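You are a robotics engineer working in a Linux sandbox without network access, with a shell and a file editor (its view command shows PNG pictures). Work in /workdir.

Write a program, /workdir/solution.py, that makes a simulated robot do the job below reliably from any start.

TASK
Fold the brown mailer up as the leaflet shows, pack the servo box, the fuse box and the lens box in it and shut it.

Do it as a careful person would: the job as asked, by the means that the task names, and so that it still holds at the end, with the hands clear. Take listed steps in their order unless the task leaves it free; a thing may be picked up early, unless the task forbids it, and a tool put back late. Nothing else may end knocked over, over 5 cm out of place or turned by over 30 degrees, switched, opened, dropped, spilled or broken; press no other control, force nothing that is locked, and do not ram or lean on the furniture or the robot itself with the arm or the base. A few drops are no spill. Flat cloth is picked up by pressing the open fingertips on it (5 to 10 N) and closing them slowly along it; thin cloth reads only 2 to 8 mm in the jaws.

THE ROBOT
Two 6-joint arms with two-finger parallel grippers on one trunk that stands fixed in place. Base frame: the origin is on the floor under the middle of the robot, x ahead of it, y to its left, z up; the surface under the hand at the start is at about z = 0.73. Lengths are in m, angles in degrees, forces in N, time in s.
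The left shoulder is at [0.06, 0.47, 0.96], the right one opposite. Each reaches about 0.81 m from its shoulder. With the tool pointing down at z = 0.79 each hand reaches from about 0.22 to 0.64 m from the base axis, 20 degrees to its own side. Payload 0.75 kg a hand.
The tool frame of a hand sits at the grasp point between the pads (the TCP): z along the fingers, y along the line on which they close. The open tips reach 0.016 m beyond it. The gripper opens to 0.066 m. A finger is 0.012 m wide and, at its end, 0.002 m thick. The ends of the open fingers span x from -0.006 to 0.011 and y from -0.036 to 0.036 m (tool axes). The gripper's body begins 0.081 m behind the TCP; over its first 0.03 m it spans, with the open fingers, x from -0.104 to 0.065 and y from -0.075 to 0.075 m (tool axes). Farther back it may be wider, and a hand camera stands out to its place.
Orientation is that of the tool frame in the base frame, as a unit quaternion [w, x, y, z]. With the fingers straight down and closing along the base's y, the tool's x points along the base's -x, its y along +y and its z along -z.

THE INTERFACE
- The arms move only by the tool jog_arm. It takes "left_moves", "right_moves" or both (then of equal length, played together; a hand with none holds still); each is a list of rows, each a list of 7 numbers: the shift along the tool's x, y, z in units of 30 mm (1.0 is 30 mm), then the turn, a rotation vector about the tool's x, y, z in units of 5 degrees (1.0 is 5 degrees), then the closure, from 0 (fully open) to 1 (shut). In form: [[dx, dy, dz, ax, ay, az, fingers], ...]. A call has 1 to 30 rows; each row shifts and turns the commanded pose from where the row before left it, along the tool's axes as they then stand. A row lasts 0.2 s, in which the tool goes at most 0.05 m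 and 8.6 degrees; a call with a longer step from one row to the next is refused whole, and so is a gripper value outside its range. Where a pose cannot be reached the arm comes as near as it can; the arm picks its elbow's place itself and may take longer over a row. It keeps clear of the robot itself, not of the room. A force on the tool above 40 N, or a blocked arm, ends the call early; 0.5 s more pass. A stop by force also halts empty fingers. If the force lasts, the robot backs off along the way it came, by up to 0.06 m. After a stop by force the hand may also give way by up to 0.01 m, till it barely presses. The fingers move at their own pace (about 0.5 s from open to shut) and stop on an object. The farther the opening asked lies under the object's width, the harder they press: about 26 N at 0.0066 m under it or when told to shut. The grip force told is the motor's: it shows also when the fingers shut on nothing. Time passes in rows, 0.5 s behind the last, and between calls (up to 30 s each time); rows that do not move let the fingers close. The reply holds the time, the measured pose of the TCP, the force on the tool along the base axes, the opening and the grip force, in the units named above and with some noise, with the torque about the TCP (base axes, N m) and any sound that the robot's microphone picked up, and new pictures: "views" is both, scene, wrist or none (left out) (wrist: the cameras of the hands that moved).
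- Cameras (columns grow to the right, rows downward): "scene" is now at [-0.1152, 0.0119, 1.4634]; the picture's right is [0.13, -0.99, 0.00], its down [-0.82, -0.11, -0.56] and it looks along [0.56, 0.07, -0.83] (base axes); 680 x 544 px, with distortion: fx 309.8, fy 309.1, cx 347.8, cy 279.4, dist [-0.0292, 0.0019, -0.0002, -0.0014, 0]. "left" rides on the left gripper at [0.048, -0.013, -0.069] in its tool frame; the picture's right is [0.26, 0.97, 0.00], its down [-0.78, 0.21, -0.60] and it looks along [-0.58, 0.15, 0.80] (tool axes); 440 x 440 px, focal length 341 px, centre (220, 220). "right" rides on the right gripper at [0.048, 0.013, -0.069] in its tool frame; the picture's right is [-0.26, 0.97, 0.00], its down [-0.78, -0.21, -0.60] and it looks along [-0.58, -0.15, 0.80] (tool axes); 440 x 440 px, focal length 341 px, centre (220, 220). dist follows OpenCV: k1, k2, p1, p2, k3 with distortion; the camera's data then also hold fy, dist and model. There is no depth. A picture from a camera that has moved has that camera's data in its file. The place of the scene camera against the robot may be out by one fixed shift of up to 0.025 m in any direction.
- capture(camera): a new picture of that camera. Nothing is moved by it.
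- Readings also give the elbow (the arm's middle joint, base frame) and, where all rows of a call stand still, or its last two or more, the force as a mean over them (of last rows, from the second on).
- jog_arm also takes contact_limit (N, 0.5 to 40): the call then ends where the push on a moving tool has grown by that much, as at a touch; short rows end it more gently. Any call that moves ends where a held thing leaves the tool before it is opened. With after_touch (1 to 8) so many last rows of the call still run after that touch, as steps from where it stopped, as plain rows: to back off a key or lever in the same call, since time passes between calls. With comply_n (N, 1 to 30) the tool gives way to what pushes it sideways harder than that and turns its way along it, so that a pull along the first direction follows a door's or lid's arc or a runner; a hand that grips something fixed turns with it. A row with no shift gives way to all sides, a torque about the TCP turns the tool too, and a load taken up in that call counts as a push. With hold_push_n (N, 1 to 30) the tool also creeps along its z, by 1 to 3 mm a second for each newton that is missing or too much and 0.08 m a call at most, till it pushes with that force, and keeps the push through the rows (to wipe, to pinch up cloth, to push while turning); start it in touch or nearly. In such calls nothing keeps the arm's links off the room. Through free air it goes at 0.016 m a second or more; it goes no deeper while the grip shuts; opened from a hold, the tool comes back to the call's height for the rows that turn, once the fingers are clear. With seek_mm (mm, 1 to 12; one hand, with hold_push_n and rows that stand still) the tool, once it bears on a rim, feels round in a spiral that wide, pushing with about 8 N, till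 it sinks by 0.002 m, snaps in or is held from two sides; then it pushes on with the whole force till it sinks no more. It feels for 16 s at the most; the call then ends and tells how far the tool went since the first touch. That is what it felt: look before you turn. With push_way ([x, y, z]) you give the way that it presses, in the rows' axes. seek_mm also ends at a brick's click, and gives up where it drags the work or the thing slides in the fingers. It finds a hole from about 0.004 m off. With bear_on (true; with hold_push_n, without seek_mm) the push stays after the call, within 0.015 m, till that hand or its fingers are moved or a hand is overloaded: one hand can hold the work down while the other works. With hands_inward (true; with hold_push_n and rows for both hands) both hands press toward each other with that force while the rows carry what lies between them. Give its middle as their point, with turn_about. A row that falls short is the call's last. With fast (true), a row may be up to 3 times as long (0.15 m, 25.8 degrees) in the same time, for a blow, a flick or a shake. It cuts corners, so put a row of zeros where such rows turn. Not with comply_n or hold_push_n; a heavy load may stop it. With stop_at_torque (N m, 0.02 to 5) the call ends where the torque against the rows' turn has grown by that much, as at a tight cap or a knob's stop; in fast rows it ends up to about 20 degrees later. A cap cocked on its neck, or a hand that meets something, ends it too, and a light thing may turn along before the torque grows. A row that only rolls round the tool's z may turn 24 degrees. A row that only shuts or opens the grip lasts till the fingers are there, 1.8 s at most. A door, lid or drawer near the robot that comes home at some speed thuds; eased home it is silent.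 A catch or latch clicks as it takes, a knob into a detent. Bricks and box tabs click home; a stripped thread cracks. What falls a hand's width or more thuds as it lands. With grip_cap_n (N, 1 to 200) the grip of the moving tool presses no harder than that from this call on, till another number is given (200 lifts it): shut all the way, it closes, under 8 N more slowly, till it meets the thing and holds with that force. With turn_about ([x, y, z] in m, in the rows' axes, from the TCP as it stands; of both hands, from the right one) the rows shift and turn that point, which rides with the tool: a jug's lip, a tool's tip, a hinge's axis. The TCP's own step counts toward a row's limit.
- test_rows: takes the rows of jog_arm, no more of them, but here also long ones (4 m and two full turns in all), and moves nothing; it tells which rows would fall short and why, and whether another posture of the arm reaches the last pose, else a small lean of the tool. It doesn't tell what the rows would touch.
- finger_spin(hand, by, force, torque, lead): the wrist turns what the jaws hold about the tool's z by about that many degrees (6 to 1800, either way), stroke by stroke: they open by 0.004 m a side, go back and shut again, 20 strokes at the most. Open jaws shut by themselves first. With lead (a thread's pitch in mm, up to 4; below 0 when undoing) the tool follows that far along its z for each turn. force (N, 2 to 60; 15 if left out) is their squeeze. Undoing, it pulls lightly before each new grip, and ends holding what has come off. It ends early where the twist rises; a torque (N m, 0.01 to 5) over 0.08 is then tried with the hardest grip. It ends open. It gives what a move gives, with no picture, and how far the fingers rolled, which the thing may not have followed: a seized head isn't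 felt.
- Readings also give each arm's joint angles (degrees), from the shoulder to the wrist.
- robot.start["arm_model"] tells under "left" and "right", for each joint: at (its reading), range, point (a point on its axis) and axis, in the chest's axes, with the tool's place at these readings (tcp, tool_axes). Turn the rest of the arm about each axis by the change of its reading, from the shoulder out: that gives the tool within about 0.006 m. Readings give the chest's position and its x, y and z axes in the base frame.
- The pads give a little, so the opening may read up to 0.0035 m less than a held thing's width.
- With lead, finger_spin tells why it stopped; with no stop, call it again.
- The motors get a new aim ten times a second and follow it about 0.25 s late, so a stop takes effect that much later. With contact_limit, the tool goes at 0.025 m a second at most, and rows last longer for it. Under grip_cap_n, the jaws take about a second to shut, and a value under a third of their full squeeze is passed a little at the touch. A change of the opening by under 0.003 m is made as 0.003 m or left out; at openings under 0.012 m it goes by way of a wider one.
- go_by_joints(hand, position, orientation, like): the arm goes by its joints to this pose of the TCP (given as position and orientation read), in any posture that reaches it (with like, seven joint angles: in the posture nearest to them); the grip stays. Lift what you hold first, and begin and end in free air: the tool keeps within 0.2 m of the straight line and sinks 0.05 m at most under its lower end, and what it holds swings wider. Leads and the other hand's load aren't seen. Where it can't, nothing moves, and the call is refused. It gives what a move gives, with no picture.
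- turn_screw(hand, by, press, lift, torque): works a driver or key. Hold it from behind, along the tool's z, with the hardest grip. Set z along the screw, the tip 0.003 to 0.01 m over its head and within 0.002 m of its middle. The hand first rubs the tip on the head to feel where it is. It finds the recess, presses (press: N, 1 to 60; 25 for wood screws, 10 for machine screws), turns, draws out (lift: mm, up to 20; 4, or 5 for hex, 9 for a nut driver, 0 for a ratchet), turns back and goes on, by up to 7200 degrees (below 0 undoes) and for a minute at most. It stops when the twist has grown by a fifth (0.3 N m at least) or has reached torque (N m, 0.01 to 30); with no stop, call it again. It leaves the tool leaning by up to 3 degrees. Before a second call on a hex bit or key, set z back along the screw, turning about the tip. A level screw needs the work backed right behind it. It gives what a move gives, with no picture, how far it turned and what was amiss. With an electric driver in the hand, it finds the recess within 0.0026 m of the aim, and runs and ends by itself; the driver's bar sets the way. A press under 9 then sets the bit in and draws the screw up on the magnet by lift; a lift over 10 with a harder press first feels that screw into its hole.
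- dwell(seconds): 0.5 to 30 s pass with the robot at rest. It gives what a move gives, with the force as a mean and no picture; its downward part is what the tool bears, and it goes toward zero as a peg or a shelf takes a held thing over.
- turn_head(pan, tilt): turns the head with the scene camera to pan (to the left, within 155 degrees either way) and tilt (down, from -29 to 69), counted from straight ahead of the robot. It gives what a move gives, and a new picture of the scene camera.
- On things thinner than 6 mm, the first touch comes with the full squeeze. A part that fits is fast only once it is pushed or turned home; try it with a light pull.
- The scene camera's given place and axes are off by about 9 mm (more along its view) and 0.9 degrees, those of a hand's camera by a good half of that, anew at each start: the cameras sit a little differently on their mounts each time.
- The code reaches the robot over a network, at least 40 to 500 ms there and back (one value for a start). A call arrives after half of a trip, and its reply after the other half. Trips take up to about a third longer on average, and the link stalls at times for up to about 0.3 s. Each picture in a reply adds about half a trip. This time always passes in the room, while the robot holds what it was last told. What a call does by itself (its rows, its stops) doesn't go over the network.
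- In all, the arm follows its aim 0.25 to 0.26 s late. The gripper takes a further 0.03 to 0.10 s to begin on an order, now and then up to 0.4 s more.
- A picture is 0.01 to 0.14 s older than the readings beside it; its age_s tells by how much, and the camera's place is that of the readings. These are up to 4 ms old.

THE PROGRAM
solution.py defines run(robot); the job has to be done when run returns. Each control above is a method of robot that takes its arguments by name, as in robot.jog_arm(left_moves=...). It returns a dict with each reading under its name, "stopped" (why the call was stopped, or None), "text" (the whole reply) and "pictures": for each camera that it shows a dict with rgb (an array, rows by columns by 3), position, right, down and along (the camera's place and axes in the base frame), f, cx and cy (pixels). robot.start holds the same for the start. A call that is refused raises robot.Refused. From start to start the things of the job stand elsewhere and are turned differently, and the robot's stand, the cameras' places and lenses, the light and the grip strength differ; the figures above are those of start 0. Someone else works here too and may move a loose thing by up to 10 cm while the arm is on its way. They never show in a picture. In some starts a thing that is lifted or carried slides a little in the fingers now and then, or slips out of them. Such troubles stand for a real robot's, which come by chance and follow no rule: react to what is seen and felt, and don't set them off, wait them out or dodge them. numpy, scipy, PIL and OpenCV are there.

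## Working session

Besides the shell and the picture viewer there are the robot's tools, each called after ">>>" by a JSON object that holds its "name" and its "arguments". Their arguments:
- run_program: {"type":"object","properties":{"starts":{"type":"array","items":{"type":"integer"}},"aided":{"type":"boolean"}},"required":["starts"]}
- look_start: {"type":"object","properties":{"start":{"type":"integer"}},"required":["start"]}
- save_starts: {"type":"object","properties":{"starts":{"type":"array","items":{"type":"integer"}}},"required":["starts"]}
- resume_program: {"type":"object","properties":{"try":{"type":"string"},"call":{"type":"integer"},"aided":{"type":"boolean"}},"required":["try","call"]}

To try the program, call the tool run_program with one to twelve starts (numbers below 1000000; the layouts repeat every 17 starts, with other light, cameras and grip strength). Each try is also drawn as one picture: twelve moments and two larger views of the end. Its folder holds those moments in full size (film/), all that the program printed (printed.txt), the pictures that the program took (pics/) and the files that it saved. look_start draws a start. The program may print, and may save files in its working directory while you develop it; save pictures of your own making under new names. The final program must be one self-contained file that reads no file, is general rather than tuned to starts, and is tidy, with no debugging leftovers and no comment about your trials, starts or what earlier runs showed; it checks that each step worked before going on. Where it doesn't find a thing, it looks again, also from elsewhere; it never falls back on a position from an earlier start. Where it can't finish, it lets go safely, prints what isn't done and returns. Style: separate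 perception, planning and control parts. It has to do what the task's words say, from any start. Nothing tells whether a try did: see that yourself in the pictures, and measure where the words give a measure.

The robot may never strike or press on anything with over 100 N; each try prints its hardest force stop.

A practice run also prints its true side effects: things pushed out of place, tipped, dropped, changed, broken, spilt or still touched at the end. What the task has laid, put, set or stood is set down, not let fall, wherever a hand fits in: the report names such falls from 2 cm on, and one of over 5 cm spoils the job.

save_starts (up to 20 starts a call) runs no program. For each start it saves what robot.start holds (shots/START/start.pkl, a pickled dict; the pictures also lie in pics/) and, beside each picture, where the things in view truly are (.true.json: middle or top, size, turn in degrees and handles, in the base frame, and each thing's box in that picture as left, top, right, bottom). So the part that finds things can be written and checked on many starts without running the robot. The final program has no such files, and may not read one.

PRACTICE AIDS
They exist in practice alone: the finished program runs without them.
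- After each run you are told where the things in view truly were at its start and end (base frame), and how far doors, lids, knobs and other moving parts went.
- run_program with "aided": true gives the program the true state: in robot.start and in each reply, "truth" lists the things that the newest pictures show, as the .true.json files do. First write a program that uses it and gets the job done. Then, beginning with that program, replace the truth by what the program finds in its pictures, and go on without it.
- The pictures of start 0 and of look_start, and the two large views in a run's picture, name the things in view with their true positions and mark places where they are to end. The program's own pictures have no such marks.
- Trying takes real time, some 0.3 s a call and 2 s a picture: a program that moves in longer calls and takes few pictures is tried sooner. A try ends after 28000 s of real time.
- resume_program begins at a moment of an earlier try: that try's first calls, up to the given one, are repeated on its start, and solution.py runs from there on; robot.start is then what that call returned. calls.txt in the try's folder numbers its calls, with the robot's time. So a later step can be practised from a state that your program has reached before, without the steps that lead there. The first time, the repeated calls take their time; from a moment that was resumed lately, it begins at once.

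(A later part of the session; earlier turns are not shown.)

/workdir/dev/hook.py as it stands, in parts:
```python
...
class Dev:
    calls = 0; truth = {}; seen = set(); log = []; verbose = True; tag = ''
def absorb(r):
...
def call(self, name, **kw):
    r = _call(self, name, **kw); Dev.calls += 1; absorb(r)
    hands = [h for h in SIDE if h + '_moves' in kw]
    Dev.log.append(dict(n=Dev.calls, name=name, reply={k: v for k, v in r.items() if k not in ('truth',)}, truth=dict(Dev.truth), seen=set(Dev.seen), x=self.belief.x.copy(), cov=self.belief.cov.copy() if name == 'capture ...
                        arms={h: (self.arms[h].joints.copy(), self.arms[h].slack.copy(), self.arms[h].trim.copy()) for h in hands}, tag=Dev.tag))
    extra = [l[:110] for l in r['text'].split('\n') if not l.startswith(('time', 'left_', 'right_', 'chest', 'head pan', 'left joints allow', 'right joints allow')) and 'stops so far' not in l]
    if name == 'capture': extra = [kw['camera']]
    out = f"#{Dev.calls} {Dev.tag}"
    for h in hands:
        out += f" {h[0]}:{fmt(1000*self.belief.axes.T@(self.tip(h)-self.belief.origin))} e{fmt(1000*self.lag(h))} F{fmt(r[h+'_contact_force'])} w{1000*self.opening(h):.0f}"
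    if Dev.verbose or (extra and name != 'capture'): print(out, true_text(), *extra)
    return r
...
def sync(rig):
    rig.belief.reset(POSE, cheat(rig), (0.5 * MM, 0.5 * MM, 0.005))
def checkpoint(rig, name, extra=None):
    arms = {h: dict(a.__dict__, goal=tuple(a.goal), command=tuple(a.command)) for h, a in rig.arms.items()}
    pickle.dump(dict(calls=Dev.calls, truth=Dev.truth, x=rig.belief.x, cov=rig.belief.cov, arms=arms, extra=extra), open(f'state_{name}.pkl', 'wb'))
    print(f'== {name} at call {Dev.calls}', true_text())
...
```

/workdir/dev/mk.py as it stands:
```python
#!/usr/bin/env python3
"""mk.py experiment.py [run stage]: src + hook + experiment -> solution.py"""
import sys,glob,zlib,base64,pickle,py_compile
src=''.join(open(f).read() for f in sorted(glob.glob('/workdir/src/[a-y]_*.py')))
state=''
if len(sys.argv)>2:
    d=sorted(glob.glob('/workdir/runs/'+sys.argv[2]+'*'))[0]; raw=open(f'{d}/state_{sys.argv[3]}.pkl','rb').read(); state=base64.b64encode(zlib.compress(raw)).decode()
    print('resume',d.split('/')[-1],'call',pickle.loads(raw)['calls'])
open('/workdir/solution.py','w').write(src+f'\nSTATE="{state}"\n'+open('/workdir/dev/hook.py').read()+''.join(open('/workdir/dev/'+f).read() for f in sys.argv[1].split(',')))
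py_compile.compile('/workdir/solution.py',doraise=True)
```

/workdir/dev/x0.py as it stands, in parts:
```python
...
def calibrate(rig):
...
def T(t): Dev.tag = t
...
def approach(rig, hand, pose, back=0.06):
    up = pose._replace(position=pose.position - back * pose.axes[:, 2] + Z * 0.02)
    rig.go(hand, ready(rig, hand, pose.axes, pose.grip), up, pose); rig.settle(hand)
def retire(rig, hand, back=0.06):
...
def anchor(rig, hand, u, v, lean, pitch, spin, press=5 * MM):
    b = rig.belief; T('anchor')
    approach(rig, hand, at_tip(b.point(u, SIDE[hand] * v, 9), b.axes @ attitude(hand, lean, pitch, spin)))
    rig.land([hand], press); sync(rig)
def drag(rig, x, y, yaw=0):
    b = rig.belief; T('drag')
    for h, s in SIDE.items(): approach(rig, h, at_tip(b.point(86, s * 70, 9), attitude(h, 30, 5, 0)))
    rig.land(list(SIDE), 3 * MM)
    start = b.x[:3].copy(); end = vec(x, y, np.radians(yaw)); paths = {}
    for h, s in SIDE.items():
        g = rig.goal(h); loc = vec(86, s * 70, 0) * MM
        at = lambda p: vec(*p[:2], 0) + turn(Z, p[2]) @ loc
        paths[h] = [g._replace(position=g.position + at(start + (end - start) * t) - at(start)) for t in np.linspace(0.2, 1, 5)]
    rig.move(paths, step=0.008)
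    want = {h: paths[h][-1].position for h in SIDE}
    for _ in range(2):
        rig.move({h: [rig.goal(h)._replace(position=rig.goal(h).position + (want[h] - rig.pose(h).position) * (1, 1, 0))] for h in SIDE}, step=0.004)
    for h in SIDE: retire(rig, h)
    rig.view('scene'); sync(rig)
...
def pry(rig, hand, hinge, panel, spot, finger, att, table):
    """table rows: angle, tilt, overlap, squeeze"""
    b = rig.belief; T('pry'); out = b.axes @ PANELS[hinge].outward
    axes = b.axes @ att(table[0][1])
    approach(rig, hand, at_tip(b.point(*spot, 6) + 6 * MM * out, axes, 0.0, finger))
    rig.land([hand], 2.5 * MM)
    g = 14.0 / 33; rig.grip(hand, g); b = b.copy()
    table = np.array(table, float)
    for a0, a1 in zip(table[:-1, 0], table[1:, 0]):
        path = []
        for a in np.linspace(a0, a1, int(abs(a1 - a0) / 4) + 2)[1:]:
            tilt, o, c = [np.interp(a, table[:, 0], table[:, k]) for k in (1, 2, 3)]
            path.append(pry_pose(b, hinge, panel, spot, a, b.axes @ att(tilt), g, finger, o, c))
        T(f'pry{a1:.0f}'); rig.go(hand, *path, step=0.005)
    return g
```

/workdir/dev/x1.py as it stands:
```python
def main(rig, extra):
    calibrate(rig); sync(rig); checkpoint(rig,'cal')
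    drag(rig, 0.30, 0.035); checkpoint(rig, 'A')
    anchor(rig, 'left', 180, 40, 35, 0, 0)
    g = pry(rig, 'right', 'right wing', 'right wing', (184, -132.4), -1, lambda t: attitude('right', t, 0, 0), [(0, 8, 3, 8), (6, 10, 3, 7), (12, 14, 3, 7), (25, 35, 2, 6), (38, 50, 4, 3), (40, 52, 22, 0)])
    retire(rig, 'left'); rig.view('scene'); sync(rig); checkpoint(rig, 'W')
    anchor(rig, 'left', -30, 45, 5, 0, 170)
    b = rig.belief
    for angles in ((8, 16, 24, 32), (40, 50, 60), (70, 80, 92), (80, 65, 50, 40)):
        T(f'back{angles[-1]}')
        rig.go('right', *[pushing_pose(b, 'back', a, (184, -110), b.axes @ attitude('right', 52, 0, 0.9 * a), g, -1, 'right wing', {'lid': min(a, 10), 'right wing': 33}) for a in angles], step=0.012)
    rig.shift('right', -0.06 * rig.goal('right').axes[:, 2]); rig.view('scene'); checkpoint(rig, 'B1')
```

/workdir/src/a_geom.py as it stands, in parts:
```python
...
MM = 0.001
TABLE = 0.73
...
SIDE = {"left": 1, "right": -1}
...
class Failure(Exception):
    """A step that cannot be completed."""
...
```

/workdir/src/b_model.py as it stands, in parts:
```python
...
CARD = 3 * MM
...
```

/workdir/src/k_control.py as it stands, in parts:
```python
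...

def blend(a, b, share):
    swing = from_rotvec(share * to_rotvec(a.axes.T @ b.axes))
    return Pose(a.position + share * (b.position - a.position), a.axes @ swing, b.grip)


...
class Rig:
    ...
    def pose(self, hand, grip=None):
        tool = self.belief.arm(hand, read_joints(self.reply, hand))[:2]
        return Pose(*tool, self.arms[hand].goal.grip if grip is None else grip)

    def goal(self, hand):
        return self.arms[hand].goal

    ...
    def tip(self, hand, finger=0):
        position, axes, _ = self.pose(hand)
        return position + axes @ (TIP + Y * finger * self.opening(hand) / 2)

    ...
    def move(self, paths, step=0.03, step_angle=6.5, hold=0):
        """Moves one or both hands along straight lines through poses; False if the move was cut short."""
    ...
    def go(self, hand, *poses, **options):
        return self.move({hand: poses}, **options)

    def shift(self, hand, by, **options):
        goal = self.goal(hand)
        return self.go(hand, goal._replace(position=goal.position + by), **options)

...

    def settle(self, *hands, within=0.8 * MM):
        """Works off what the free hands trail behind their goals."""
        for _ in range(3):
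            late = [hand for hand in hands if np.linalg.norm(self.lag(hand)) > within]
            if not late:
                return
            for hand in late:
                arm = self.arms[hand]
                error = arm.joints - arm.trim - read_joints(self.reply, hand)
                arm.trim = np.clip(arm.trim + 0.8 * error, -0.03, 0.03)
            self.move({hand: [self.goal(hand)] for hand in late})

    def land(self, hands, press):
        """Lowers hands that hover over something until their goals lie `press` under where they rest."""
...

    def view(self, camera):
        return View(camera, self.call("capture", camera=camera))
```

```bash
cd /workdir; cat src/c_belief.py; cat dev/lib.py dev/opt.py
```

```text
# ----------------------------------------------------------------------------
# Perception
# ----------------------------------------------------------------------------

class View:
    """A picture with the readings that belong to it."""

    def __init__(self, name, reply):
        picture = reply["pictures"][name]
        self.name, self.rgb = name, np.ascontiguousarray(picture["rgb"])
        self.focal = vec(picture["f"], picture.get("fy", picture["f"]))
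        self.centre = vec(picture["cx"], picture["cy"])
        self.dist = picture.get("dist", np.zeros(5))
        self.position = vec(*picture["position"])
        self.axes = Rotation.from_matrix(np.array([picture[k] for k in ("right", "down", "along")]).T).as_matrix()
        self.joints = {hand: read_joints(reply, hand) for hand in SIDE}
        self.opening = {hand: reply[hand + "_gripper_width"] for hand in SIDE}
        if name in SIDE:
            position, axes = read_pose(reply, name)
            self.position, self.axes = axes.T @ (self.position - position), axes.T @ self.axes
        self.smooth = cv2.GaussianBlur(self.rgb.astype(np.float32), (0, 0), 0.8)


class Camera:
    """A view's camera at an estimated pose."""

    def __init__(self, view, position, axes):
        self.view, self.position, self.axes = view, position, axes

    def depth(self, points):
        return (points - self.position) @ self.axes[:, 2]

    def project(self, points):
        local = (points - self.position) @ self.axes
        p = local[..., :2] / np.maximum(local[..., 2:], 0.005)
        k1, k2, p1, p2 = self.view.dist[:4]
        if k1:
            p = np.clip(p, -2, 2)
            x, y, r2 = p[..., 0], p[..., 1], (p * p).sum(-1)
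            p = p * (1 + k1 * r2 + k2 * r2 * r2)[..., None] + np.stack(
                [2 * p1 * x * y + p2 * (r2 + 2 * x * x), p1 * (r2 + 2 * y * y) + 2 * p2 * x * y], -1)
        return p * self.view.focal + self.view.centre

    def gradient(self, points, normals):
        """How many pixels along `normals` the points' pictures move for each metre that they move."""
        here = self.project(points)
        return np.stack([((self.project(points + 1e-5 * d) - here) * normals).sum(-1) / 1e-5 for d in (X, Y, Z)], -1)


POSE = slice(0, 3)
FOLD = {name: 3 + k for k, name in enumerate(HINGES)}
ZEROS = {"left": slice(19, 25), "right": slice(25, 31)}
MOUNT = {"left": slice(31, 37), "right": slice(37, 43), "scene": slice(43, 49)}
JITTER = slice(49, 55)


class Belief:
    """Gaussian estimate of the mailer's pose and folds, the joints' zero errors and the cameras' mounts.

    The last six entries hold the pose error of the one picture that is being fitted.
    """

    def __init__(self):
        self.x = np.zeros(JITTER.stop)
        spread = np.full(JITTER.stop, 1e-4)
        spread[POSE] = 0.3, 0.3, 1.0
        for hand in SIDE:
            spread[ZEROS[hand]] = np.radians([1.2, 0.7, 0.7, 3.5, 2.0, 3.0])
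            spread[MOUNT[hand]] = [4 * MM] * 3 + [0.007] * 3
        spread[MOUNT["scene"]] = [15 * MM] * 3 + [0.012] * 3
        self.cov = np.diag(spread ** 2)

    def copy(self):
        other = Belief()
        other.x, other.cov = self.x.copy(), self.cov.copy()
        return other

    def reset(self, index, value, spread):
        self.x[index] = value
        self.cov[index, :] = 0
        self.cov[:, index] = 0
        self.loosen(index, spread)

    def loosen(self, index, spread):
        extra = np.zeros(len(self.x))
        extra[index] = np.square(spread)
        self.cov += np.diag(extra)

    def spread(self, index):
        return np.sqrt(np.diag(self.cov)[index])

    @property
    def origin(self):
        return vec(self.x[0], self.x[1], TABLE)

    @property
    def axes(self):
        return turn(Z, self.x[2])

    def fold(self, name):
        return np.degrees(self.x[FOLD[name]])

    def frames(self, folds=None):
        angles = {name: self.x[k] for name, k in FOLD.items()}
        angles.update({name: np.radians(angle) for name, angle in (folds or {}).items()})
        return panel_frames(self.origin, self.axes, angles)

    def point(self, u, v, z, panel="floor", folds=None):
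        """Where a point of a panel is, given in flat coordinates (mm); `folds` overrides angles."""
        rotation, shift = self.frames(folds)[panel]
        return rotation @ vec(u, v, z) * MM + shift

    def arm(self, hand, joints):
        return chain(hand, joints + self.x[ZEROS[hand]])

    def camera(self, view):
        mount, jitter = self.x[MOUNT[view.name]], self.x[JITTER]
        position, axes = view.position + mount[:3], from_rotvec(mount[3:]) @ view.axes
        if view.name in SIDE:
            tool, tool_axes = self.arm(view.name, view.joints[view.name])[:2]
            position, axes = tool + tool_axes @ position, tool_axes @ axes
        return Camera(view, position + jitter[:3], from_rotvec(jitter[3:]) @ axes)

    def jacobian(self, view, panels, points, gradients):
        """Change of measurements with the state, given their gradients in the places of panel points."""
        rows = np.zeros((len(points), len(self.x)))

        def swing(pivot, axis):
            return (np.cross(axis, points - pivot) * gradients).sum(1)

        rows[:, :2], rows[:, 2] = gradients[:, :2], swing(self.origin, Z)
        frames = self.frames()
        for name, column in FOLD.items():
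            moved = np.isin(panels, [p for p in PANELS if name in lineage(p)])
            rotation, shift = frames[name]
            rows[:, column] = moved * swing(rotation @ PANELS[name].hinge + shift, rotation @ PANELS[name].axis)
        eye, carrier = self.camera(view).position, np.eye(3)
        if view.name in SIDE:
            _, carrier, pivots, directions = self.arm(view.name, view.joints[view.name])
            rows[:, ZEROS[view.name]] = -np.stack([swing(*joint) for joint in zip(pivots, directions)], 1)
        for columns, axes in ((MOUNT[view.name], carrier), (JITTER, np.eye(3))):
            rows[:, columns] = -np.hstack([gradients @ axes, np.cross(points - eye, gradients) @ axes])
        return rows


def robot_mask(belief, view):
    """The pixels that the hands and forearms may cover."""
    camera, mask = belief.camera(view), np.zeros(view.rgb.shape[:2], np.uint8)
    for hand in SIDE:
        tool, axes, pivots, _ = belief.arm(hand, view.joints[hand])
        parts = both_fingers(FINGER, view.opening[hand])
        solids = [tool + part @ axes.T for part in (parts if hand == view.name else parts + HAND_BODY)]
        if hand != view.name:
            solids.append(np.vstack([pivots[k] + box_corners([-30] * 3, [30] * 3) for k in (2, 3)]))
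        for solid in solids:
            between = np.vstack([(solid[:, None] * t + solid * (1 - t)).reshape(-1, 3) for t in (0.2, 0.5, 1)])
            between = between[camera.depth(between) > 0.015]
            if len(between):
                cv2.fillConvexPoly(mask, cv2.convexHull(camera.project(between).astype(np.int32)), 1)
    dark = view.smooth.max(2) < 75
    near = cv2.dilate(mask, np.ones((41, 41), np.uint8)) > 0
    solid_dark = cv2.morphologyEx((dark & near).astype(np.uint8), cv2.MORPH_OPEN, np.ones((7, 7), np.uint8))
    return cv2.dilate(mask | solid_dark, np.ones((9, 9), np.uint8))


def card_mask(view):
    """The pixels that have the colour of brown card."""
    red, green, blue = np.moveaxis(np.log(view.smooth + 4), 2, 0)
    warmth = red - blue
    return (warmth > 0.24) & (warmth < 0.85) & (red - green > 0.12 * warmth) & (red - green < 0.62 * warmth)


class TableMap:
    """A grid over the table, seen from above; rows run along x and columns along y."""

    def __init__(self, cell):
        self.cell, self.corner = cell, vec(0.05, -0.5)
        rows, columns = np.mgrid[0:int(0.75 / cell), 0:int(1.15 / cell)]
        self.places = self.corner + cell * np.stack([rows, columns], -1)

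    def sample(self, camera, image, height):
        points = np.dstack([self.places, np.full(self.places.shape[:2], TABLE + height)])
        pixels = np.where(camera.depth(points)[..., None] > 0.03, camera.project(points), -9)
        return cv2.remap(image.astype(np.float32), pixels.astype(np.float32), None, cv2.INTER_LINEAR)


def match_blank(belief, view, yaws):
    """Where the flat blank seems to lie in a view: x, y, yaw and the share of it that is matched."""
    grid, half = TableMap(4 * MM), 78
    evidence = np.where(robot_mask(belief, view) | (view.smooth.max(2) < 60), 0, np.where(card_mask(view), 1, -1))
    evidence = np.pad(grid.sample(belief.camera(view), evidence, CARD), half)
    best = (-np.inf,)
    for yaw in yaws:
        shape = np.zeros((2 * half + 1,) * 2, np.uint8)
        for panel in PANELS.values():
            cells = (panel.outline @ turn(Z, yaw).T)[:, 1::-1] / grid.cell + half
            cv2.fillPoly(shape, [np.round(16 * cells).astype(np.int32)], 1, shift=4)
        template = 2 * shape.astype(np.float32) - cv2.dilate(shape, np.ones((13, 13), np.uint8))
        scores = cv2.matchTemplate(evidence, template, cv2.TM_CCORR) / np.abs(template).sum()
        cell = np.unravel_index(np.argmax(scores), scores.shape)
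        best = max(best, (scores[cell], *grid.places[cell], yaw))
    return vec(*best[1:]), best[0]


RIM_PANELS, RIM_POINTS, RIM_NORMALS, RIM_OPEN = rim_samples()


def find_steps(image, mask, pixels, normals, reach):
    """Offsets along the normals at which the image falls most steeply, and which of them are clear."""
    offsets = np.arange(-np.ceil(reach.max()) - 3, np.ceil(reach.max()) + 3.1, 0.5)
    line = pixels[:, None] + offsets[:, None] * normals[:, None]
    where = [line[..., 1], line[..., 0]]
    values = np.where(map_coordinates(mask, where, order=0, cval=1), np.nan, map_coordinates(image, where, order=1))
    fall, offsets = np.nan_to_num(values[:, :-6] - values[:, 6:]), offsets[3:-3]
    score = fall * np.exp(-0.5 * (offsets / reach[:, None]) ** 2) * (np.abs(offsets) < reach[:, None] + 1)
    peak = np.clip(score.argmax(1), 1, len(offsets) - 2)
    before, at, after = (fall[np.arange(len(pixels)), peak + k] for k in (-1, 0, 1))
    fine = np.clip(0.5 * (before - after) / np.minimum(before - 2 * at + after, -1e-6), -1, 1)
    return offsets[peak] + 0.5 * fine, (at > 14) & (before > 0) & (after > 0)


def fit_blank(belief, view, seen_at=None):
    """The belief after fitting the flat blank's outline in a view, and the number of edge points that agree.

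    `seen_at` is the pose that the blank seems to have in this view; the fit begins there.
    """
    prior = belief.copy()
    prior.reset(JITTER, 0, [0.5 * MM] * 3 + [0.002] * 3)
    fit, information = prior.copy(), np.linalg.inv(prior.cov)
    mask, image = robot_mask(prior, view), view.smooth[..., 0] - view.smooth[..., 2]
    panels, flat, outward = RIM_PANELS[RIM_OPEN], RIM_POINTS[RIM_OPEN] + Z * CARD / 2, RIM_NORMALS[RIM_OPEN]
    agreeing = 0
    for reach in (14, 14, 10, 7, 5, 3, 3):
        camera, points = fit.camera(view), fit.origin + flat @ fit.axes.T
        guess, axes = points, fit.axes
        if seen_at is not None:
            axes = turn(Z, seen_at[2])
            guess, seen_at = vec(*seen_at[:2], TABLE) + flat @ axes.T, None
        pixels = camera.project(guess)
        tangents = camera.project(guess + 1e-4 * np.cross(Z, outward) @ axes.T) - pixels
        normals = tangents[:, ::-1] * (-1, 1) / (np.linalg.norm(tangents, axis=1, keepdims=True) + 1e-12)
        normals *= np.sign(((camera.project(guess + 1e-4 * outward @ axes.T) - pixels) * normals).sum(1))[:, None]
        offsets, good = find_steps(image, mask, pixels, normals, np.full(len(pixels), reach))
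        good &= camera.depth(guess) > 0.03
        if good.sum() < 25:
            return belief, 0
        edges, normals = (pixels + offsets[:, None] * normals)[good], normals[good]
        noise, errors = max(0.5, reach / 5), offsets[good]
        for _ in range(3):
            weights = 0.25 / (noise ** 2 + errors ** 2)
            camera, points = fit.camera(view), fit.origin + flat[good] @ fit.axes.T
            errors = ((edges - camera.project(points)) * normals).sum(1)
            rows = fit.jacobian(view, panels[good], points, camera.gradient(points, normals))
            fit.cov = np.linalg.inv(information + rows.T @ (weights[:, None] * rows))
            step = fit.cov @ (rows.T @ (weights * errors) - information @ (fit.x - prior.x))
            fit.x += step
            errors = errors - rows @ step
        agreeing = int((np.abs(errors) < 1.2).sum())
    fit.reset(JITTER, 0, 1e-4)
    return fit, agreeing

import glob,pickle,sys,time,json
def load(extra=()):
    ns={}
    for f in sorted(glob.glob('/workdir/src/[a-y]_*.py'))+list(extra): exec(compile(open(f).read(),f,'exec'),ns)
    return ns
globals().update({k:v for k,v in load().items() if not k.startswith('__')})
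np.set_printoptions(precision=3,suppress=True,linewidth=200)
def solve(hand,pose,near=None):
    s=SIDE[hand]
    if near is None:
        near=np.radians([-s*55,0,90,0,60,0]); q=inverse_kinematics(hand,pose.position,pose.axes,near)
        if q is None: return None
        if q[4]<0: q=q+[0,0,0,np.pi,0,np.pi]; q[4]*=-1
        q[3]=wrap(q[3]); q[5]=wrap(q[5]); return q
    return inverse_kinematics(hand,pose.position,pose.axes,near)
def mk(x=0.385,y=0.0,yaw=0,**f):
    b=Belief(); b.x[:3]=x,y,np.radians(yaw)
    for n,a in f.items():
        for m in HINGES:
            if ''.join(w[0] for w in m.split())==n: b.x[FOLD[m]]=np.radians(a)
    return b
def gaps(b,pose,folds=None,touch=(),other=None,tipfree=0.0):
    fr=b.frames(folds); F=finger_cloud(pose); B=body_cloud(pose); tipp=pose.position+pose.axes@TIP
    Fs=F[(tipp-F)@pose.axes[:,2]>=tipfree-1e-9][::3]; out={}
    for n in PANELS:
        out[n]=panel_gap(fr,n,B if n in touch else np.vstack([B,Fs]))
    out['table']=B[:,2].min()-TABLE
    out['plate']=np.hypot(np.maximum(B[:,0]-0.18,0),np.maximum(B[:,2]-0.83,0)).min()
    if other is not None: out['hand']=cKDTree(np.vstack([body_cloud(other),finger_cloud(other)[::8]])).query(np.vstack([B,F[::8]]),distance_upper_bound=0.06)[0].min()
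    return out
def worst(g,n=3): return ' '.join(f'{k}={1000*v:.0f}' for k,v in sorted(g.items(),key=lambda kv:kv[1])[:n])
import sys; sys.path.insert(0,'/workdir/dev')
from lib import *
def qmargin(hand,pose,ys):
    m=1.0
    for y in ys:
        p=pose._replace(position=pose.position+Y*y); q=solve(hand,p)
        if q is None: return -0.05-0.2*(np.linalg.norm(p.position-0.2*p.axes[:,2]-SHOULDER[hand])-0.6)
        q=np.degrees(q); m=min(m,(q[2]-32)/1000,(q[4]-14)/1000,(160-abs(q[3]))/1000,(168-abs(q[5]))/1000,(120-q[4])/1000,(150-q[2])/1000)
    return m
def search(f,lo,hi,n=250,seed=0,top=3):
    rng=np.random.default_rng(seed); lo,hi=np.array(lo,float),np.array(hi,float)
    P=[lo+(hi-lo)*rng.random(len(lo)) for _ in range(n)]; P=sorted([(f(p),tuple(p)) for p in P],reverse=True)[:top]; out=[]
    for s,p in P:
        p=np.array(p)
        for k in range(160):
            c=np.clip(p+(hi-lo)*rng.normal(size=len(lo))*0.12*0.985**k,lo,hi); t=f(c)
            if t>s: s,p=t,c
        out.append((s,p))
    return out
def anchor(b,states,ys,lo,hi,hand='left',**kw):
    """states: list of (folds, other pose)"""
    pre=[(b.frames(f),None if o is None else cKDTree(np.vstack([body_cloud(o),finger_cloud(o)[::6]]))) for f,o in states]
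    names=[[n for n in PANELS if abs(fr[n][0][2,2]-1)>1e-3] for fr,_ in pre]
    def ev(p,detail=False):
        pose=at_tip(b.point(p[0],p[1],3),attitude(hand,*p[2:])); g={'q':qmargin(hand,pose,ys)}
        if g['q']<0 and not detail: return g['q']-0.01
        B=body_cloud(pose); A=np.vstack([B,finger_cloud(pose)[::5]])
        g['table']=B[:,2].min()-TABLE-0.003; g['plate']=np.hypot(np.maximum(B[:,0]-0.18,0),np.maximum(B[:,2]-0.83,0)).min()
        for (fr,tree),ns in zip(pre,names):
            for n in ns: g[n]=min(g.get(n,1),panel_gap(fr,n,A))
            if tree is not None: g['hand']=min(g.get('hand',1),tree.query(A[::2],distance_upper_bound=0.05)[0].min()-0.005)
        if detail: return worst(g,4)
        v=np.array(list(g.values())); return -np.log(np.exp(-np.minimum(v,0.05)/0.003).sum())*0.003
    for s,p in search(ev,lo,hi,**kw): print('  ',np.round(p),ev(p,True))
def check(b,hand,states,ys,touch):
    for f,p in states:
        q=solve(hand,p); print('  ',{k:round(v) for k,v in f.items()},worst(gaps(b,p,f,touch)),'q',round(1000*qmargin(hand,p,ys)),None if q is None else np.degrees(q[2:]).round())
```

```bash
cd /workdir; ls runs/020_start4 runs/020_start4/pics | head -60; sed -n 1,200p runs/020_start4/log.txt | tail -50; ls start0/pics; cat shots/4/pics/000_scene.true.json | head -c 3000
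```

```text
runs/020_start4:
calls.txt
film
film.png
log.pkl
log.txt
pics
printed.txt
solution.py
state_A.pkl
state_B1.pkl
state_W.pkl
state_cal.pkl

runs/020_start4/pics:
000_left.json
000_left.png
000_right.json
000_right.png
000_scene.json
000_scene.png
003_scene.json
003_scene.png
005_left.json
005_left.png
007_left.json
007_left.png
010_left.json
010_left.png
012_left.json
012_left.png
015_left.json
015_left.png
017_left.json
017_left.png
021_right.json
021_right.png
023_right.json
023_right.png
026_right.json
026_right.png
029_right.json
029_right.png
031_right.json
031_right.png
034_right.json
034_right.png
054_scene.json
054_scene.png
081_scene.json
081_scene.png
095_scene.json
095_scene.png
#31 drag l:87,71,8 e1,1,-1 F1,-1,2 w0 M306,60,731,1,t0 
#32 drag l:84,71,7 e-2,1,-2 F-1,1,-2 w0 M306,60,731,1,t0 
#33 drag l:88,68,11 e2,-2,2 F0,0,-4 w0 M306,60,731,1,t0 
#34 drag r:88,-68,12 e2,2,3 F-5,-5,2 w0 M306,60,731,1,t0 
#35 drag r:86,-70,8 e-0,-0,-1 F2,0,3 w0 M306,60,731,1,t0 
#36 drag r:84,-72,6 e-2,-2,-3 F-3,-4,0 w0 M306,60,731,1,t0 
#37 drag r:88,-69,10 e2,1,1 F-0,-0,-3 w0 M306,60,731,1,t0 
#38 drag r:89,-67,11 e3,3,5 F-6,-6,3 w0 M306,60,731,1,t0 
#39 drag l:83,43,11 e2,-1,2 F-5,4,3 w0 r:79,-95,8 e0,1,1 F6,6,-5 w0 M306,60,731,1,t0 
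#40 drag l:80,44,10 e1,-1,1 F6,-4,-6 w0 r:79,-96,8 e0,1,1 F4,7,-5 w0 M306,60,731,1,t0 
#41 drag l:80,43,11 e1,-1,2 F-0,0,-3 w0 r:79,-96,8 e1,0,1 F6,5,-4 w0 M306,60,731,1,t0 
#42 drag l:-12,221,176 e1,-1,1 F5,-2,-1 w0 M306,60,731,1,t0 
#43 drag r:-11,-220,177 e2,1,2 F4,3,-1 w0 M306,60,731,1,t0 
#44 drag M306,60,731,1,t0  scene
== A at call 44 M306,60,731,1,t0 
#45 anchor l:181,38,13 e1,-2,4 F-6,4,3 w0 M306,60,731,1,t0 
#46 anchor l:181,40,10 e1,0,0 F-8,5,2 w0 M306,60,731,1,t0 
#47 anchor l:178,42,6 e-2,2,-3 F2,0,-0 w0 M306,60,731,1,t0 
#48 anchor l:182,38,10 e2,-2,1 F-0,0,-4 w0 M306,60,731,1,t0 
#49 anchor l:183,37,8 e3,-3,3 F-7,4,4 w0 M306,60,731,1,t0 
#50 anchor l:183,37,7 e3,-3,4 F-3,3,4 w0 M306,60,731,1,t0 
#51 anchor l:183,37,6 e3,-3,4 F-5,3,3 w0 M306,60,731,1,t0 
#52 anchor l:183,37,6 e3,-3,5 F-4,3,4 w0 M306,60,731,1,t0 
#53 anchor l:183,37,4 e3,-3,4 F-3,1,3 w0 M306,60,731,1,t0 
#54 anchor l:183,37,4 e3,-3,5 F-5,3,4 w0 M306,60,732,1,t0 
#55 pry r:187,-104,15 e3,2,4 F-11,-11,3 w66 M306,59,731,0,t0 
#56 pry r:183,-107,7 e-1,-1,-4 F11,10,-3 w66 M306,59,731,0,t0 
#57 pry r:185,-105,13 e1,0,3 F13,11,-3 w66 M306,59,732,0,t0 
#58 pry r:185,-104,13 e1,1,3 F-11,-11,2 w66 M306,59,732,0,t0 
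#59 pry r:185,-104,13 e1,2,3 F-11,-10,3 w38 M306,59,732,0,t0 
#60 pry6 r:184,-105,7 e-0,1,1 F12,10,-2 w38 M306,59,732,0,t0 
#61 pry12 r:182,-105,10 e-2,0,-1 F12,11,-4 w38 M306,59,732,0,t0 
#62 pry25 r:183,-107,26 e-1,-1,-2 F9,6,-4 w38 M306,59,732,0,t0 
#63 pry38 r:181,-104,42 e-3,0,0 F0,1,1 w38 M306,59,732,0,t0 
#64 pry40 r:184,-92,35 e0,0,1 F-8,-4,4 w38 M307,59,732,0,t0 
#65 pry40 l:-10,219,178 e1,-1,2 F4,-2,-2 w0 M306,59,731,0,t0 
#66 pry40 M306,59,731,0,t0  scene
== W at call 66 M306,59,731,0,t0 
#67 anchor l:-17,150,140 e12,105,131 F-4,4,0 w0 M306,59,731,0,t0 
#68 anchor l:-29,42,11 e1,-2,2 F-2,6,1 w0 M306,59,731,0,t0 
#69 anchor l:-30,44,9 e-0,-1,-0 F0,-1,3 w0 M306,59,731,0,t0 
#70 anchor l:-31,46,4 e-1,0,1 F-2,3,6 w0 M306,59,731,0,t0 
#71 anchor l:-31,45,4 e-1,0,5 F-6,10,14 w0 M306,59,731,0,t0 
#72 back32 r:138,-97,100 e-2,-1,-2 F7,4,-4 w38 M306,59,731,0,t0 
#73 back60 r:79,-100,129 e-2,-0,-2 F6,4,-3 w38 M306,59,731,0,t0 
#74 back92 r:7,-106,124 e-1,-1,-2 F5,5,-4 w38 M306,59,731,0,t0 
#75 back40 r:123,-97,114 e-1,0,1 F-6,-5,2 w38 M307,58,731,0,t0 
#76 back40 r:124,-145,147 e-0,-1,-2 F6,5,-4 w38 M307,58,731,1,t0 
#77 back40 M307,58,731,1,t0  scene
== B1 at call 77 M307,58,731,1,t0 
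000_left.json
000_left.png
000_right.json
000_right.png
000_scene.json
000_scene.png
{"time_s": 0.0, "things": [{"name": "brown mailer", "centre": [0.306, 0.06, 0.731], "size": [0.186, 0.113, 0.003], "yaw": -89.0, "tilt": 0, "foot_top_z": [0.73, 0.733], "box": [266, 303, 349, 351]}, {"name": "servo box", "centre": [0.438, -0.231, 0.739], "size": [0.058, 0.036, 0.018], "yaw": -18.0, "tilt": 0, "foot_top_z": [0.73, 0.748], "box": [410, 261, 428, 285]}, {"name": "brown mailer inside", "top": [0.31, 0.06, 0.733], "size": [0.142, 0.086], "yaw": -89.0}, {"name": "fuse box", "centre": [0.296, 0.344, 0.739], "size": [0.05, 0.034, 0.018], "yaw": -11.0, "tilt": 0, "foot_top_z": [0.73, 0.748], "box": [170, 323, 195, 348]}, {"name": "lens box", "centre": [0.403, 0.298, 0.739], "size": [0.044, 0.036, 0.018], "yaw": 87.0, "tilt": 0, "foot_top_z": [0.73, 0.748], "box": [200, 288, 222, 304]}, {"name": "brown mailer right outer wall", "centre": [0.307, -0.063, 0.731], "moves": "turns", "axis": [-1.0, -0.01, 0.0], "pivot": [0.307, -0.034, 0.731], "now": -0.0, "shut_open": [90.0, 0.0], "box": [345, 301, 376, 345]}, {"name": "brown mailer right wall top", "centre": [0.307, -0.096, 0.731], "moves": "turns", "axis": [-1.0, -0.01, 0.0], "pivot": [0.307, -0.093, 0.731], "now": 0.0, "shut_open": [90.0, 0.0], "box": [369, 302, 377, 342]}, {"name": "brown mailer right back ear", "centre": [0.392, -0.054, 0.731], "handles": [[0.388, -0.074, 0.731]], "moves": "turns", "axis": [-1.0, -0.01, 0.0], "pivot": [0.394, -0.03, 0.731], "now": 0.0, "shut_open": [90.0, 0.0], "box": [343, 285, 364, 302]}, {"name": "brown mailer right inner wall", "centre": [0.308, -0.129, 0.731], "handles": [[0.308, -0.15, 0.731]], "moves": "turns", "axis": [-1.0, -0.01, 0.0], "pivot": [0.307, -0.099, 0.731], "now": 0.0, "shut_open":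 [90.0, 0.0], "box": [372, 302, 402, 342]}, {"name": "brown mailer left back ear", "centre": [0.39, 0.175, 0.731], "handles": [[0.386, 0.195, 0.731]], "moves": "turns", "axis": [1.0, 0.01, 0.0], "pivot": [0.392, 0.15, 0.731], "now": 0.0, "shut_open": [90.0, 0.0], "box": [249, 289, 271, 309]}, {"name": "brown mailer right front ear", "centre": [0.222, -0.056, 0.731], "handles": [[0.227, -0.076, 0.731]], "moves": "turns", "axis": [-1.0, -0.01, 0.0], "pivot": [0.22, -0.031, 0.731], "now": -0.0, "shut_open": [90.0, 0.0], "box": [348, 344, 371, 356]}, {"name": "brown mailer left inner wall", "centre": [0.304, 0.248, 0.731], "handles": [[0.304, 0.269, 0.731]], "moves": "turns", "axis": [1.0, 0.01, 0.0], "pivot": [0.305, 0.219, 0.731], "now": 0.0, "shut_open": [90.0, 0.0], "box": [210, 311, 241, 353]}, {"name": "brown mailer left wall top", "centre": [0.305, 0.215, 0.731], "moves": "turns", "axis": [1.0, 0.01, 0.0], "pivot": [0.305, 0.212, 0.731], "now": 0.0, "shut_open": [90.0, 0.0], "box": [237, 311, 244, 352]}, {"name": "brown mailer right lid wing", "centre": [0.478, -0.043, 0.731], "handles": [[0.49, -0.063, 0.731]], "moves": "turns", "axis": [-1.0, -0.01, 0.0], "pivot": [0.476, -0.021, 0.731], "now": 0.0, "shut_open": [90.0, 0.0], "box": [336, 254, 356, 284]}
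```

View /workdir/start0/pics/000_scene.png

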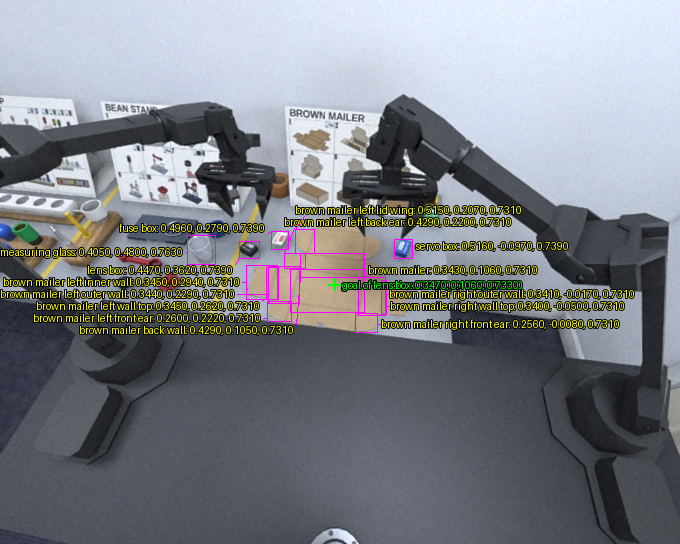

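```bash
cd /workdir; cut -c1-150 runs/020_start4/calls.txt | sed -n 1,45p; sed -n 25,45p runs/020_start4/log.txt | cut -c1-160; ls runs/003_start0/pics | head -30
```

```text
1 1.2 s go_by_joints
2 2.9 s go_by_joints
3 2.9 s capture
4 5.5 s jog_arm
5 5.8 s capture
6 7.7 s jog_arm
7 7.8 s capture
8 10.9 s jog_arm
9 11.0 s capture
10 13.5 s jog_arm
11 13.6 s capture
12 16.5 s jog_arm
13 16.6 s capture
14 19.1 s jog_arm
15 19.3 s capture
16 23.2 s jog_arm
17 26.2 s jog_arm
18 26.2 s capture
19 28.2 s jog_arm
20 28.2 s capture
21 31.4 s jog_arm
22 31.4 s capture
23 34.0 s jog_arm
24 34.0 s capture
25 37.0 s jog_arm
26 37.0 s capture
27 39.6 s jog_arm
28 39.6 s capture
29 43.7 s jog_arm
30 47.2 s jog_arm
31 48.0 s jog_arm
32 48.9 s jog_arm
33 49.6 s jog_arm
34 53.2 s jog_arm
35 54.0 s jog_arm
36 54.8 s jog_arm
37 55.5 s jog_arm
38 56.3 s jog_arm
39 57.9 s jog_arm
40 58.7 s jog_arm
41 59.4 s jog_arm
42 62.2 s jog_arm
43 64.8 s jog_arm
44 64.9 s capture
45 68.4 s jog_arm
right 0.51 140 -0.8,-0.5,-0.1,2.0,0.6,-1.2 1.5,-3.0,-1.2,-1.1,-0.2,0.1 3.3,2.7,3.5,6.8,6.9,6.9
#19  r:72,-70,84 e1,-0,1 F5,5,-3 w66 M306,60,731,1,t0 
#20  M306,60,731,1,t0  right
right 0.31 100 -0.9,-0.5,0.5,2.4,0.0,-1.4 2.3,-2.9,-3.9,4.1,-6.1,0.1 2.7,2.2,2.1,4.7,5.1,6.9
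#21  r:-57,-126,118 e0,1,1 F3,7,-2 w66 M306,60,731,1,t0 
#22  M306,60,731,1,t0  right
right 0.58 213 -1.0,-0.4,0.5,2.4,0.0,-1.5 2.7,-2.1,-3.8,5.4,-4.0,-0.1 1.8,0.8,1.6,3.1,3.9,6.9
#23  r:30,-165,158 e2,2,4 F-6,-6,-1 w66 M306,60,731,1,t0 
#24  M306,60,731,1,t0  right
right 0.59 200 -0.9,-0.3,0.4,2.2,-0.0,-1.5 2.8,-2.2,-4.8,3.9,-1.8,-0.1 0.8,0.6,1.1,2.0,2.1,6.9
#25  r:71,-174,115 e1,1,1 F4,7,-1 w66 M306,60,731,1,t0 
#26  M306,60,731,1,t0  right
right 0.42 157 -0.9,-0.3,0.3,2.2,-0.0,-1.5 3.0,-2.4,-4.9,3.0,-0.7,0.0 0.5,0.5,1.0,1.6,1.5,6.9
#27  r:119,-147,57 e2,2,3 F-4,-6,1 w66 M306,60,731,1,t0 
#28  M306,60,731,1,t0  right
right 0.37 111 -1.0,-0.2,0.2,2.2,0.1,-1.6 3.1,-2.6,-4.8,3.0,-0.3,0.0 0.4,0.5,0.9,1.5,1.5,6.9
#29  r:22,-360,215 e2,0,2 F5,4,-1 w66 M306,60,731,1,t0 
== cal at call 29 M306,60,731,1,t0 
#30 drag l:87,67,11 e1,-3,2 F-5,3,3 w0 M306,60,731,1,t0 
#31 drag l:87,71,8 e1,1,-1 F1,-1,2 w0 M306,60,731,1,t0 
#32 drag l:84,71,7 e-2,1,-2 F-1,1,-2 w0 M306,60,731,1,t0 
000_left.json
000_left.png
000_right.json
000_right.png
000_scene.json
000_scene.png
002_right.json
002_right.png
002_scene.json
002_scene.png
003_right.json
003_right.png
004_right.json
004_right.png
005_right.json
005_right.png
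007_right.json
007_right.png
008_right.json
008_right.png
009_right.json
009_right.png
011_right.json
011_right.png
012_right.json
012_right.png
012_scene.json
012_scene.png
013_right.json
013_right.png
```

```bash
cd /workdir; python3 - <<'E'
import re
p='src/k_control.py'; s=open(p).read()
a=s.index('    def settle('); b=s.index('    def view(')
s=s[:a]+'''    def land(self, hands, surface, press, finger=0):
        """Lowers hovering hands until a surface at about this height stops them, then by `press` more."""
        sinking, stalled = list(hands), {hand: 0.0 for hand in hands}
        for _ in range(12):
            heights = {hand: self.tip(hand, finger)[2] for hand in sinking}
            drops = {hand: max(1.5 * MM, heights[hand] - surface - 2.5 * MM) for hand in sinking}
            self.move({hand: [shifted(self.goal(hand), -Z * drops[hand])] for hand in sinking}, step=3 * MM)
            for hand in list(sinking):
                height = self.tip(hand, finger)[2]
                sunk = heights[hand] - height
                stalled[hand] = stalled[hand] + drops[hand] - sunk if sunk < 0.4 * drops[hand] else 0.0
                if stalled[hand] > max(0.5 * MM, 2 * (height - surface - 1 * MM)):
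                    sinking.remove(hand)
            if not sinking:
                self.move({hand: [shifted(self.goal(hand), Z * min(0, stalled[hand] - press))] for hand in hands})
                return
        raise Failure("a hand found nothing to rest on")

'''+s[b:]
s=s.replace('''def blend(a, b, share):''','''def shifted(pose, by):
    return pose._replace(position=pose.position + by)


def blend(a, b, share):''')
s=s.replace('''        goal = self.goal(hand)
        return self.go(hand, goal._replace(position=goal.position + by), **options)''','''        return self.go(hand, shifted(self.goal(hand), by), **options)''')
open(p,'w').write(s)
p='dev/x0.py'; s=open(p).read()
s=s.replace("; rig.settle(hand)","").replace("rig.land([hand], press)","rig.land([hand], TABLE + CARD, press)").replace("rig.land(list(SIDE), 3 * MM)","rig.land(list(SIDE), TABLE + CARD, 3 * MM)").replace("rig.land([hand], 2.5 * MM)","rig.land([hand], TABLE, 0, finger)")
open(p,'w').write(s)
p='dev/x1.py'; s=open(p).read()
s=s.replace("    calibrate(rig); sync(rig); checkpoint(rig,'cal')\n","")
open(p,'w').write(s)
p='dev/hook.py'; s=open(p).read()
s=s.replace("self.tip(h)-self.belief.origin","self.tip(h,Dev.finger.get(h,0))-self.belief.origin").replace("verbose = True;","verbose = True; finger = {};")
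open(p,'w').write(s)
p='dev/x0.py'; s=open(p).read()
s=s.replace("    b = rig.belief; T('pry');","    Dev.finger[hand] = finger; b = rig.belief; T('pry');")
open(p,'w').write(s)
E
python3 dev/mk.py x0.py,x1.py 020 cal
```

```text
resume 020_start4 call 29
```

>>> {"name": "resume_program", "arguments": {"try": "020_start4", "call": 29, "aided": true}}

```text
start 4: the program ran to its end; ended at 111 s after 43 calls; force stops 0; side effects: mailer is still touched; picture: runs/021_start4/film.png
truly, at the start (base frame, m): brown mailer middle [0.306, 0.06, 0.731], turned -89.0 degrees; servo box middle [0.438, -0.231, 0.739], turned -18.0 degrees; brown mailer inside top [0.31, 0.06, 0.733], turned -89.0 degrees; fuse box middle [0.296, 0.344, 0.739], turned -11.0 degrees; lens box middle [0.403, 0.298, 0.739], turned 87.0 degrees; brown mailer right outer wall middle [0.307, -0.063, 0.731], turned to -0.0 degrees (shut 90.0, open 0.0); brown mailer right wall top middle [0.307, -0.096, 0.731], turned to 0.0 degrees (shut 90.0, open 0.0); brown mailer right back ear middle [0.392, -0.054, 0.731], turned to 0.0 degrees (shut 90.0, open 0.0); brown mailer right inner wall middle [0.308, -0.129, 0.731], turned to 0.0 degrees (shut 90.0, open 0.0); brown mailer left back ear middle [0.39, 0.175, 0.731], turned to 0.0 degrees (shut 90.0, open 0.0); brown mailer right front ear middle [0.222, -0.056, 0.731], turned to -0.0 degrees (shut 90.0, open 0.0); brown mailer left inner wall middle [0.304, 0.248, 0.731], turned to 0.0 degrees (shut 90.0, open 0.0); brown mailer left wall top middle [0.305, 0.215, 0.731], turned to 0.0 degrees (shut 90.0, open 0.0); brown mailer right lid wing middle [0.478, -0.043, 0.731], turned to 0.0 degrees (shut 90.0, open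 0.0); brown mailer back wall middle [0.392, 0.06, 0.731], turned to -0.0 degrees (shut 90.0, open 0.0); brown mailer left outer wall middle [0.305, 0.183, 0.731], turned to -0.0 degrees (shut 90.0, open 0.0)
truly, at the end (base frame, m): brown mailer middle [0.302, 0.031, 0.731], turned -89.0 degrees; servo box middle [0.438, -0.231, 0.739], turned -18.0 degrees; brown mailer inside top [0.306, 0.032, 0.733], turned -89.0 degrees; fuse box middle [0.296, 0.344, 0.739], turned -11.0 degrees; lens box middle [0.403, 0.298, 0.739], turned 87.0 degrees; brown mailer front wall middle [0.216, 0.03, 0.732], turned to 0.0 degrees (shut 90.0, open 0.0); brown mailer left outer wall middle [0.3, 0.154, 0.732], turned to 0.0 degrees (shut 90.0, open 0.0); brown mailer left front ear middle [0.216, 0.145, 0.732], turned to 0.0 degrees (shut 90.0, open 0.0); brown mailer left wall top middle [0.3, 0.187, 0.732], turned to 0.0 degrees (shut 90.0, open 0.0); brown mailer back wall middle [0.388, 0.033, 0.731], turned to -0.0 degrees (shut 90.0, open 0.0); brown mailer left back ear middle [0.385, 0.147, 0.732], turned to 0.1 degrees (shut 90.0, open 0.0); brown mailer left inner wall middle [0.299, 0.22, 0.732], turned to 0.0 degrees (shut 90.0, open 0.0); brown mailer right front ear middle [0.219, -0.084, 0.732], turned to 0.0 degrees (shut 90.0, open 0.0); brown mailer right outer wall middle [0.303, -0.092, 0.732], turned to 0.0 degrees (shut 90.0, open 0.0); brown mailer right back ear middle [0.388, -0.082, 0.732], turned to 0.1 degrees (shut 90.0, open 0.0); brown mailer right lid wing middle [0.474, -0.07, 0.732], turned to 0.9 degrees (shut 90.0, open 0.0)
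truly, parts that move: brown mailer right outer wall turns from 90 (shut) to 0 (open) degrees: -0 at the start, -0 to -0 on the way, 0 at the end; brown mailer right wall top turns from 90 (shut) to 0 (open) degrees: 0 at the start, 0 to 0 on the way, 0 at the end; brown mailer right back ear turns from 90 (shut) to 0 (open) degrees: 0 at the start, 0 to 0.1 on the way, 0.1 at the end; brown mailer right inner wall turns from 90 (shut) to 0 (open) degrees: 0 at the start, 0 to 0 on the way, 0 at the end; brown mailer left back ear turns from 90 (shut) to 0 (open) degrees: 0 at the start, 0 to 0.1 on the way, 0.1 at the end; brown mailer right front ear turns from 90 (shut) to 0 (open) degrees: -0 at the start, -0 to -0 on the way, 0 at the end; brown mailer left inner wall turns from 90 (shut) to 0 (open) degrees: 0 at the start, 0 to 0 on the way, 0 at the end; brown mailer left wall top turns from 90 (shut) to 0 (open) degrees: 0 at the start, 0 to 0 on the way, 0 at the end
```

```bash
cd /workdir; cat > dev/L <<'E'
#!/bin/bash
# L [from [to]]: log of the newest run
d=$(ls -dt /workdir/runs/* | head -1); echo $d
awk -v a=${1:-0} -v b=${2:-99999} '/^#/{n=substr($1,2)+0} n>=a && n<=b' $d/log.txt | cut -c1-${3:-220}
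E
chmod +x dev/L; dev/L
```

```text
/workdir/runs/021_start4
#30 drag l:87,68,11 e1,-2,2 F-5,4,4 w0 M306,60,731,1,t0 
#31 drag r:89,-68,13 e2,2,4 F-5,-5,3 w0 M306,60,731,1,t0 
#32 drag l:88,67,6 e2,-3,2 F-3,3,3 w0 r:89,-67,5 e2,3,3 F-5,-5,4 w0 M306,60,731,1,t0 
#33 drag l:88,67,4 e2,-3,2 F-4,3,3 w0 r:89,-67,4 e3,3,4 F-4,-4,4 w0 M306,60,731,1,t0 
#34 drag l:88,67,4 e2,-3,4 F-4,3,6 w0 r:89,-66,4 e3,3,5 F-5,-7,4 w0 M306,60,732,1,t0 
#35 drag l:88,67,4 e2,-3,5 F-5,6,8 w0 r:89,-66,4 e3,3,7 F-5,-6,6 w0 M306,60,732,1,t0 
#36 drag l:88,45,4 e8,1,5 F-4,5,5 w0 r:81,-92,4 e2,4,7 F5,7,-2 w0 M303,43,731,-2,t0 
#37 drag l:80,43,4 e7,0,6 F7,-2,-1 w0 r:79,-96,4 e3,4,6 F5,6,-1 w0 M299,36,731,0,t0 
#38 drag l:78,42,4 e4,-1,5 F3,-3,-1 w0 r:79,-96,4 e2,4,6 F5,7,-2 w0 M298,36,732,0,t0 
#39 drag l:-11,221,177 e2,-0,1 F5,-3,-0 w0 M298,36,732,0,t0 
#40 drag r:-12,-220,177 e1,2,2 F5,4,-2 w0 M298,35,732,0,t0 
#41 drag M298,35,732,0,t0  scene
== A at call 41 M298,35,732,0,t0 
#42 anchor l:181,37,12 e1,-3,3 F-6,4,3 w0 M298,35,732,0,t0 
#43 anchor l:182,37,6 e2,-3,4 F-6,4,3 w0 M298,35,732,0,t0 
#44 anchor l:182,36,4 e2,-4,4 F-7,4,4 w0 M298,35,732,0,t0 
#45 anchor l:182,36,4 e2,-4,5 F-7,6,6 w0 M298,35,732,0,t0 
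#46 anchor l:183,35,4 e3,-5,9 F-6,5,8 w0 M299,34,732,0,t0 
#47 pry r:187,-137,10 e3,2,4 F-8,-8,2 w66 M299,34,732,0,t0 
#48 pry r:189,-136,3 e4,3,5 F-2,-1,2 w66 M299,34,732,0,t0 
#49 pry r:188,-136,1 e4,2,5 F-8,-7,3 w66 M299,34,732,0,t0 
#50 pry r:188,-136,0 e4,3,5 F-7,-7,3 w66 M299,34,732,0,t0 
#51 pry r:189,-135,0 e4,3,7 F-7,-7,6 w66 M299,34,732,0,t0 
#52 pry r:189,-135,0 e4,3,7 F-7,-8,6 w66 M299,34,732,0,t0 
#53 pry r:192,-129,0 e8,-4,4 F0,-3,7 w39 M301,34,732,1,t0 
#54 pry6 r:189,-130,2 e5,-5,-1 F11,7,-4 w38 M301,34,732,1,t0 rw=1
#55 pry12 r:188,-129,5 e4,-5,-2 F10,6,-6 w38 M301,34,732,1,t0 rw=4
#56 pry25 r:186,-122,18 e1,-0,0 F8,5,-5 w38 M301,34,732,1,t0 rw=1
#57 pry38 r:185,-117,28 e1,-1,1 F0,1,3 w38 M301,34,732,1,t0 rw=1
#58 pry40 r:187,-103,22 e3,1,3 F-6,-4,3 w38 M301,34,732,1,t0 rw=1
#59 pry40 l:-10,219,177 e1,-2,1 F4,-2,-2 w0 M301,34,732,1,t0 
#60 pry40 M301,34,732,1,t0  scene
== W at call 60 M301,34,732,1,t0 
#61 anchor l:-16,151,140 e12,106,131 F-3,5,0 w0 M301,34,732,1,t0 
#62 anchor l:-28,43,12 e2,-2,3 F-2,7,2 w0 M301,34,732,1,t0 
#63 anchor l:-28,41,6 e2,-4,3 F-2,6,2 w0 M301,34,732,1,t0 
#64 anchor l:-29,41,4 e1,-3,3 F-3,6,3 w0 M301,34,732,1,t0 
#65 anchor l:-28,41,4 e2,-3,4 F-2,7,5 w0 M301,34,731,1,t0 
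#66 anchor l:-28,40,4 e2,-5,8 F-4,8,12 w0 M301,33,731,1,t0 
#67 back32 r:150,-107,89 e2,-0,1 F7,4,-4 w38 M302,32,731,1,t0 
#68 back60 r:98,-107,123 e1,-0,1 F6,4,-3 w38 M302,32,731,1,t0 
#69 back92 r:29,-107,126 e2,-0,1 F6,5,-2 w38 M302,32,731,1,t0 
#70 back40 r:137,-106,103 e1,1,2 F-5,-4,2 w38 M302,32,731,1,t0 
#71 back40 r:137,-155,138 e2,-1,0 F6,4,-4 w38 M302,31,731,1,t0 
#72 back40 M302,31,731,1,t0  scene
== B1 at call 72 M302,31,731,1,t0 
```

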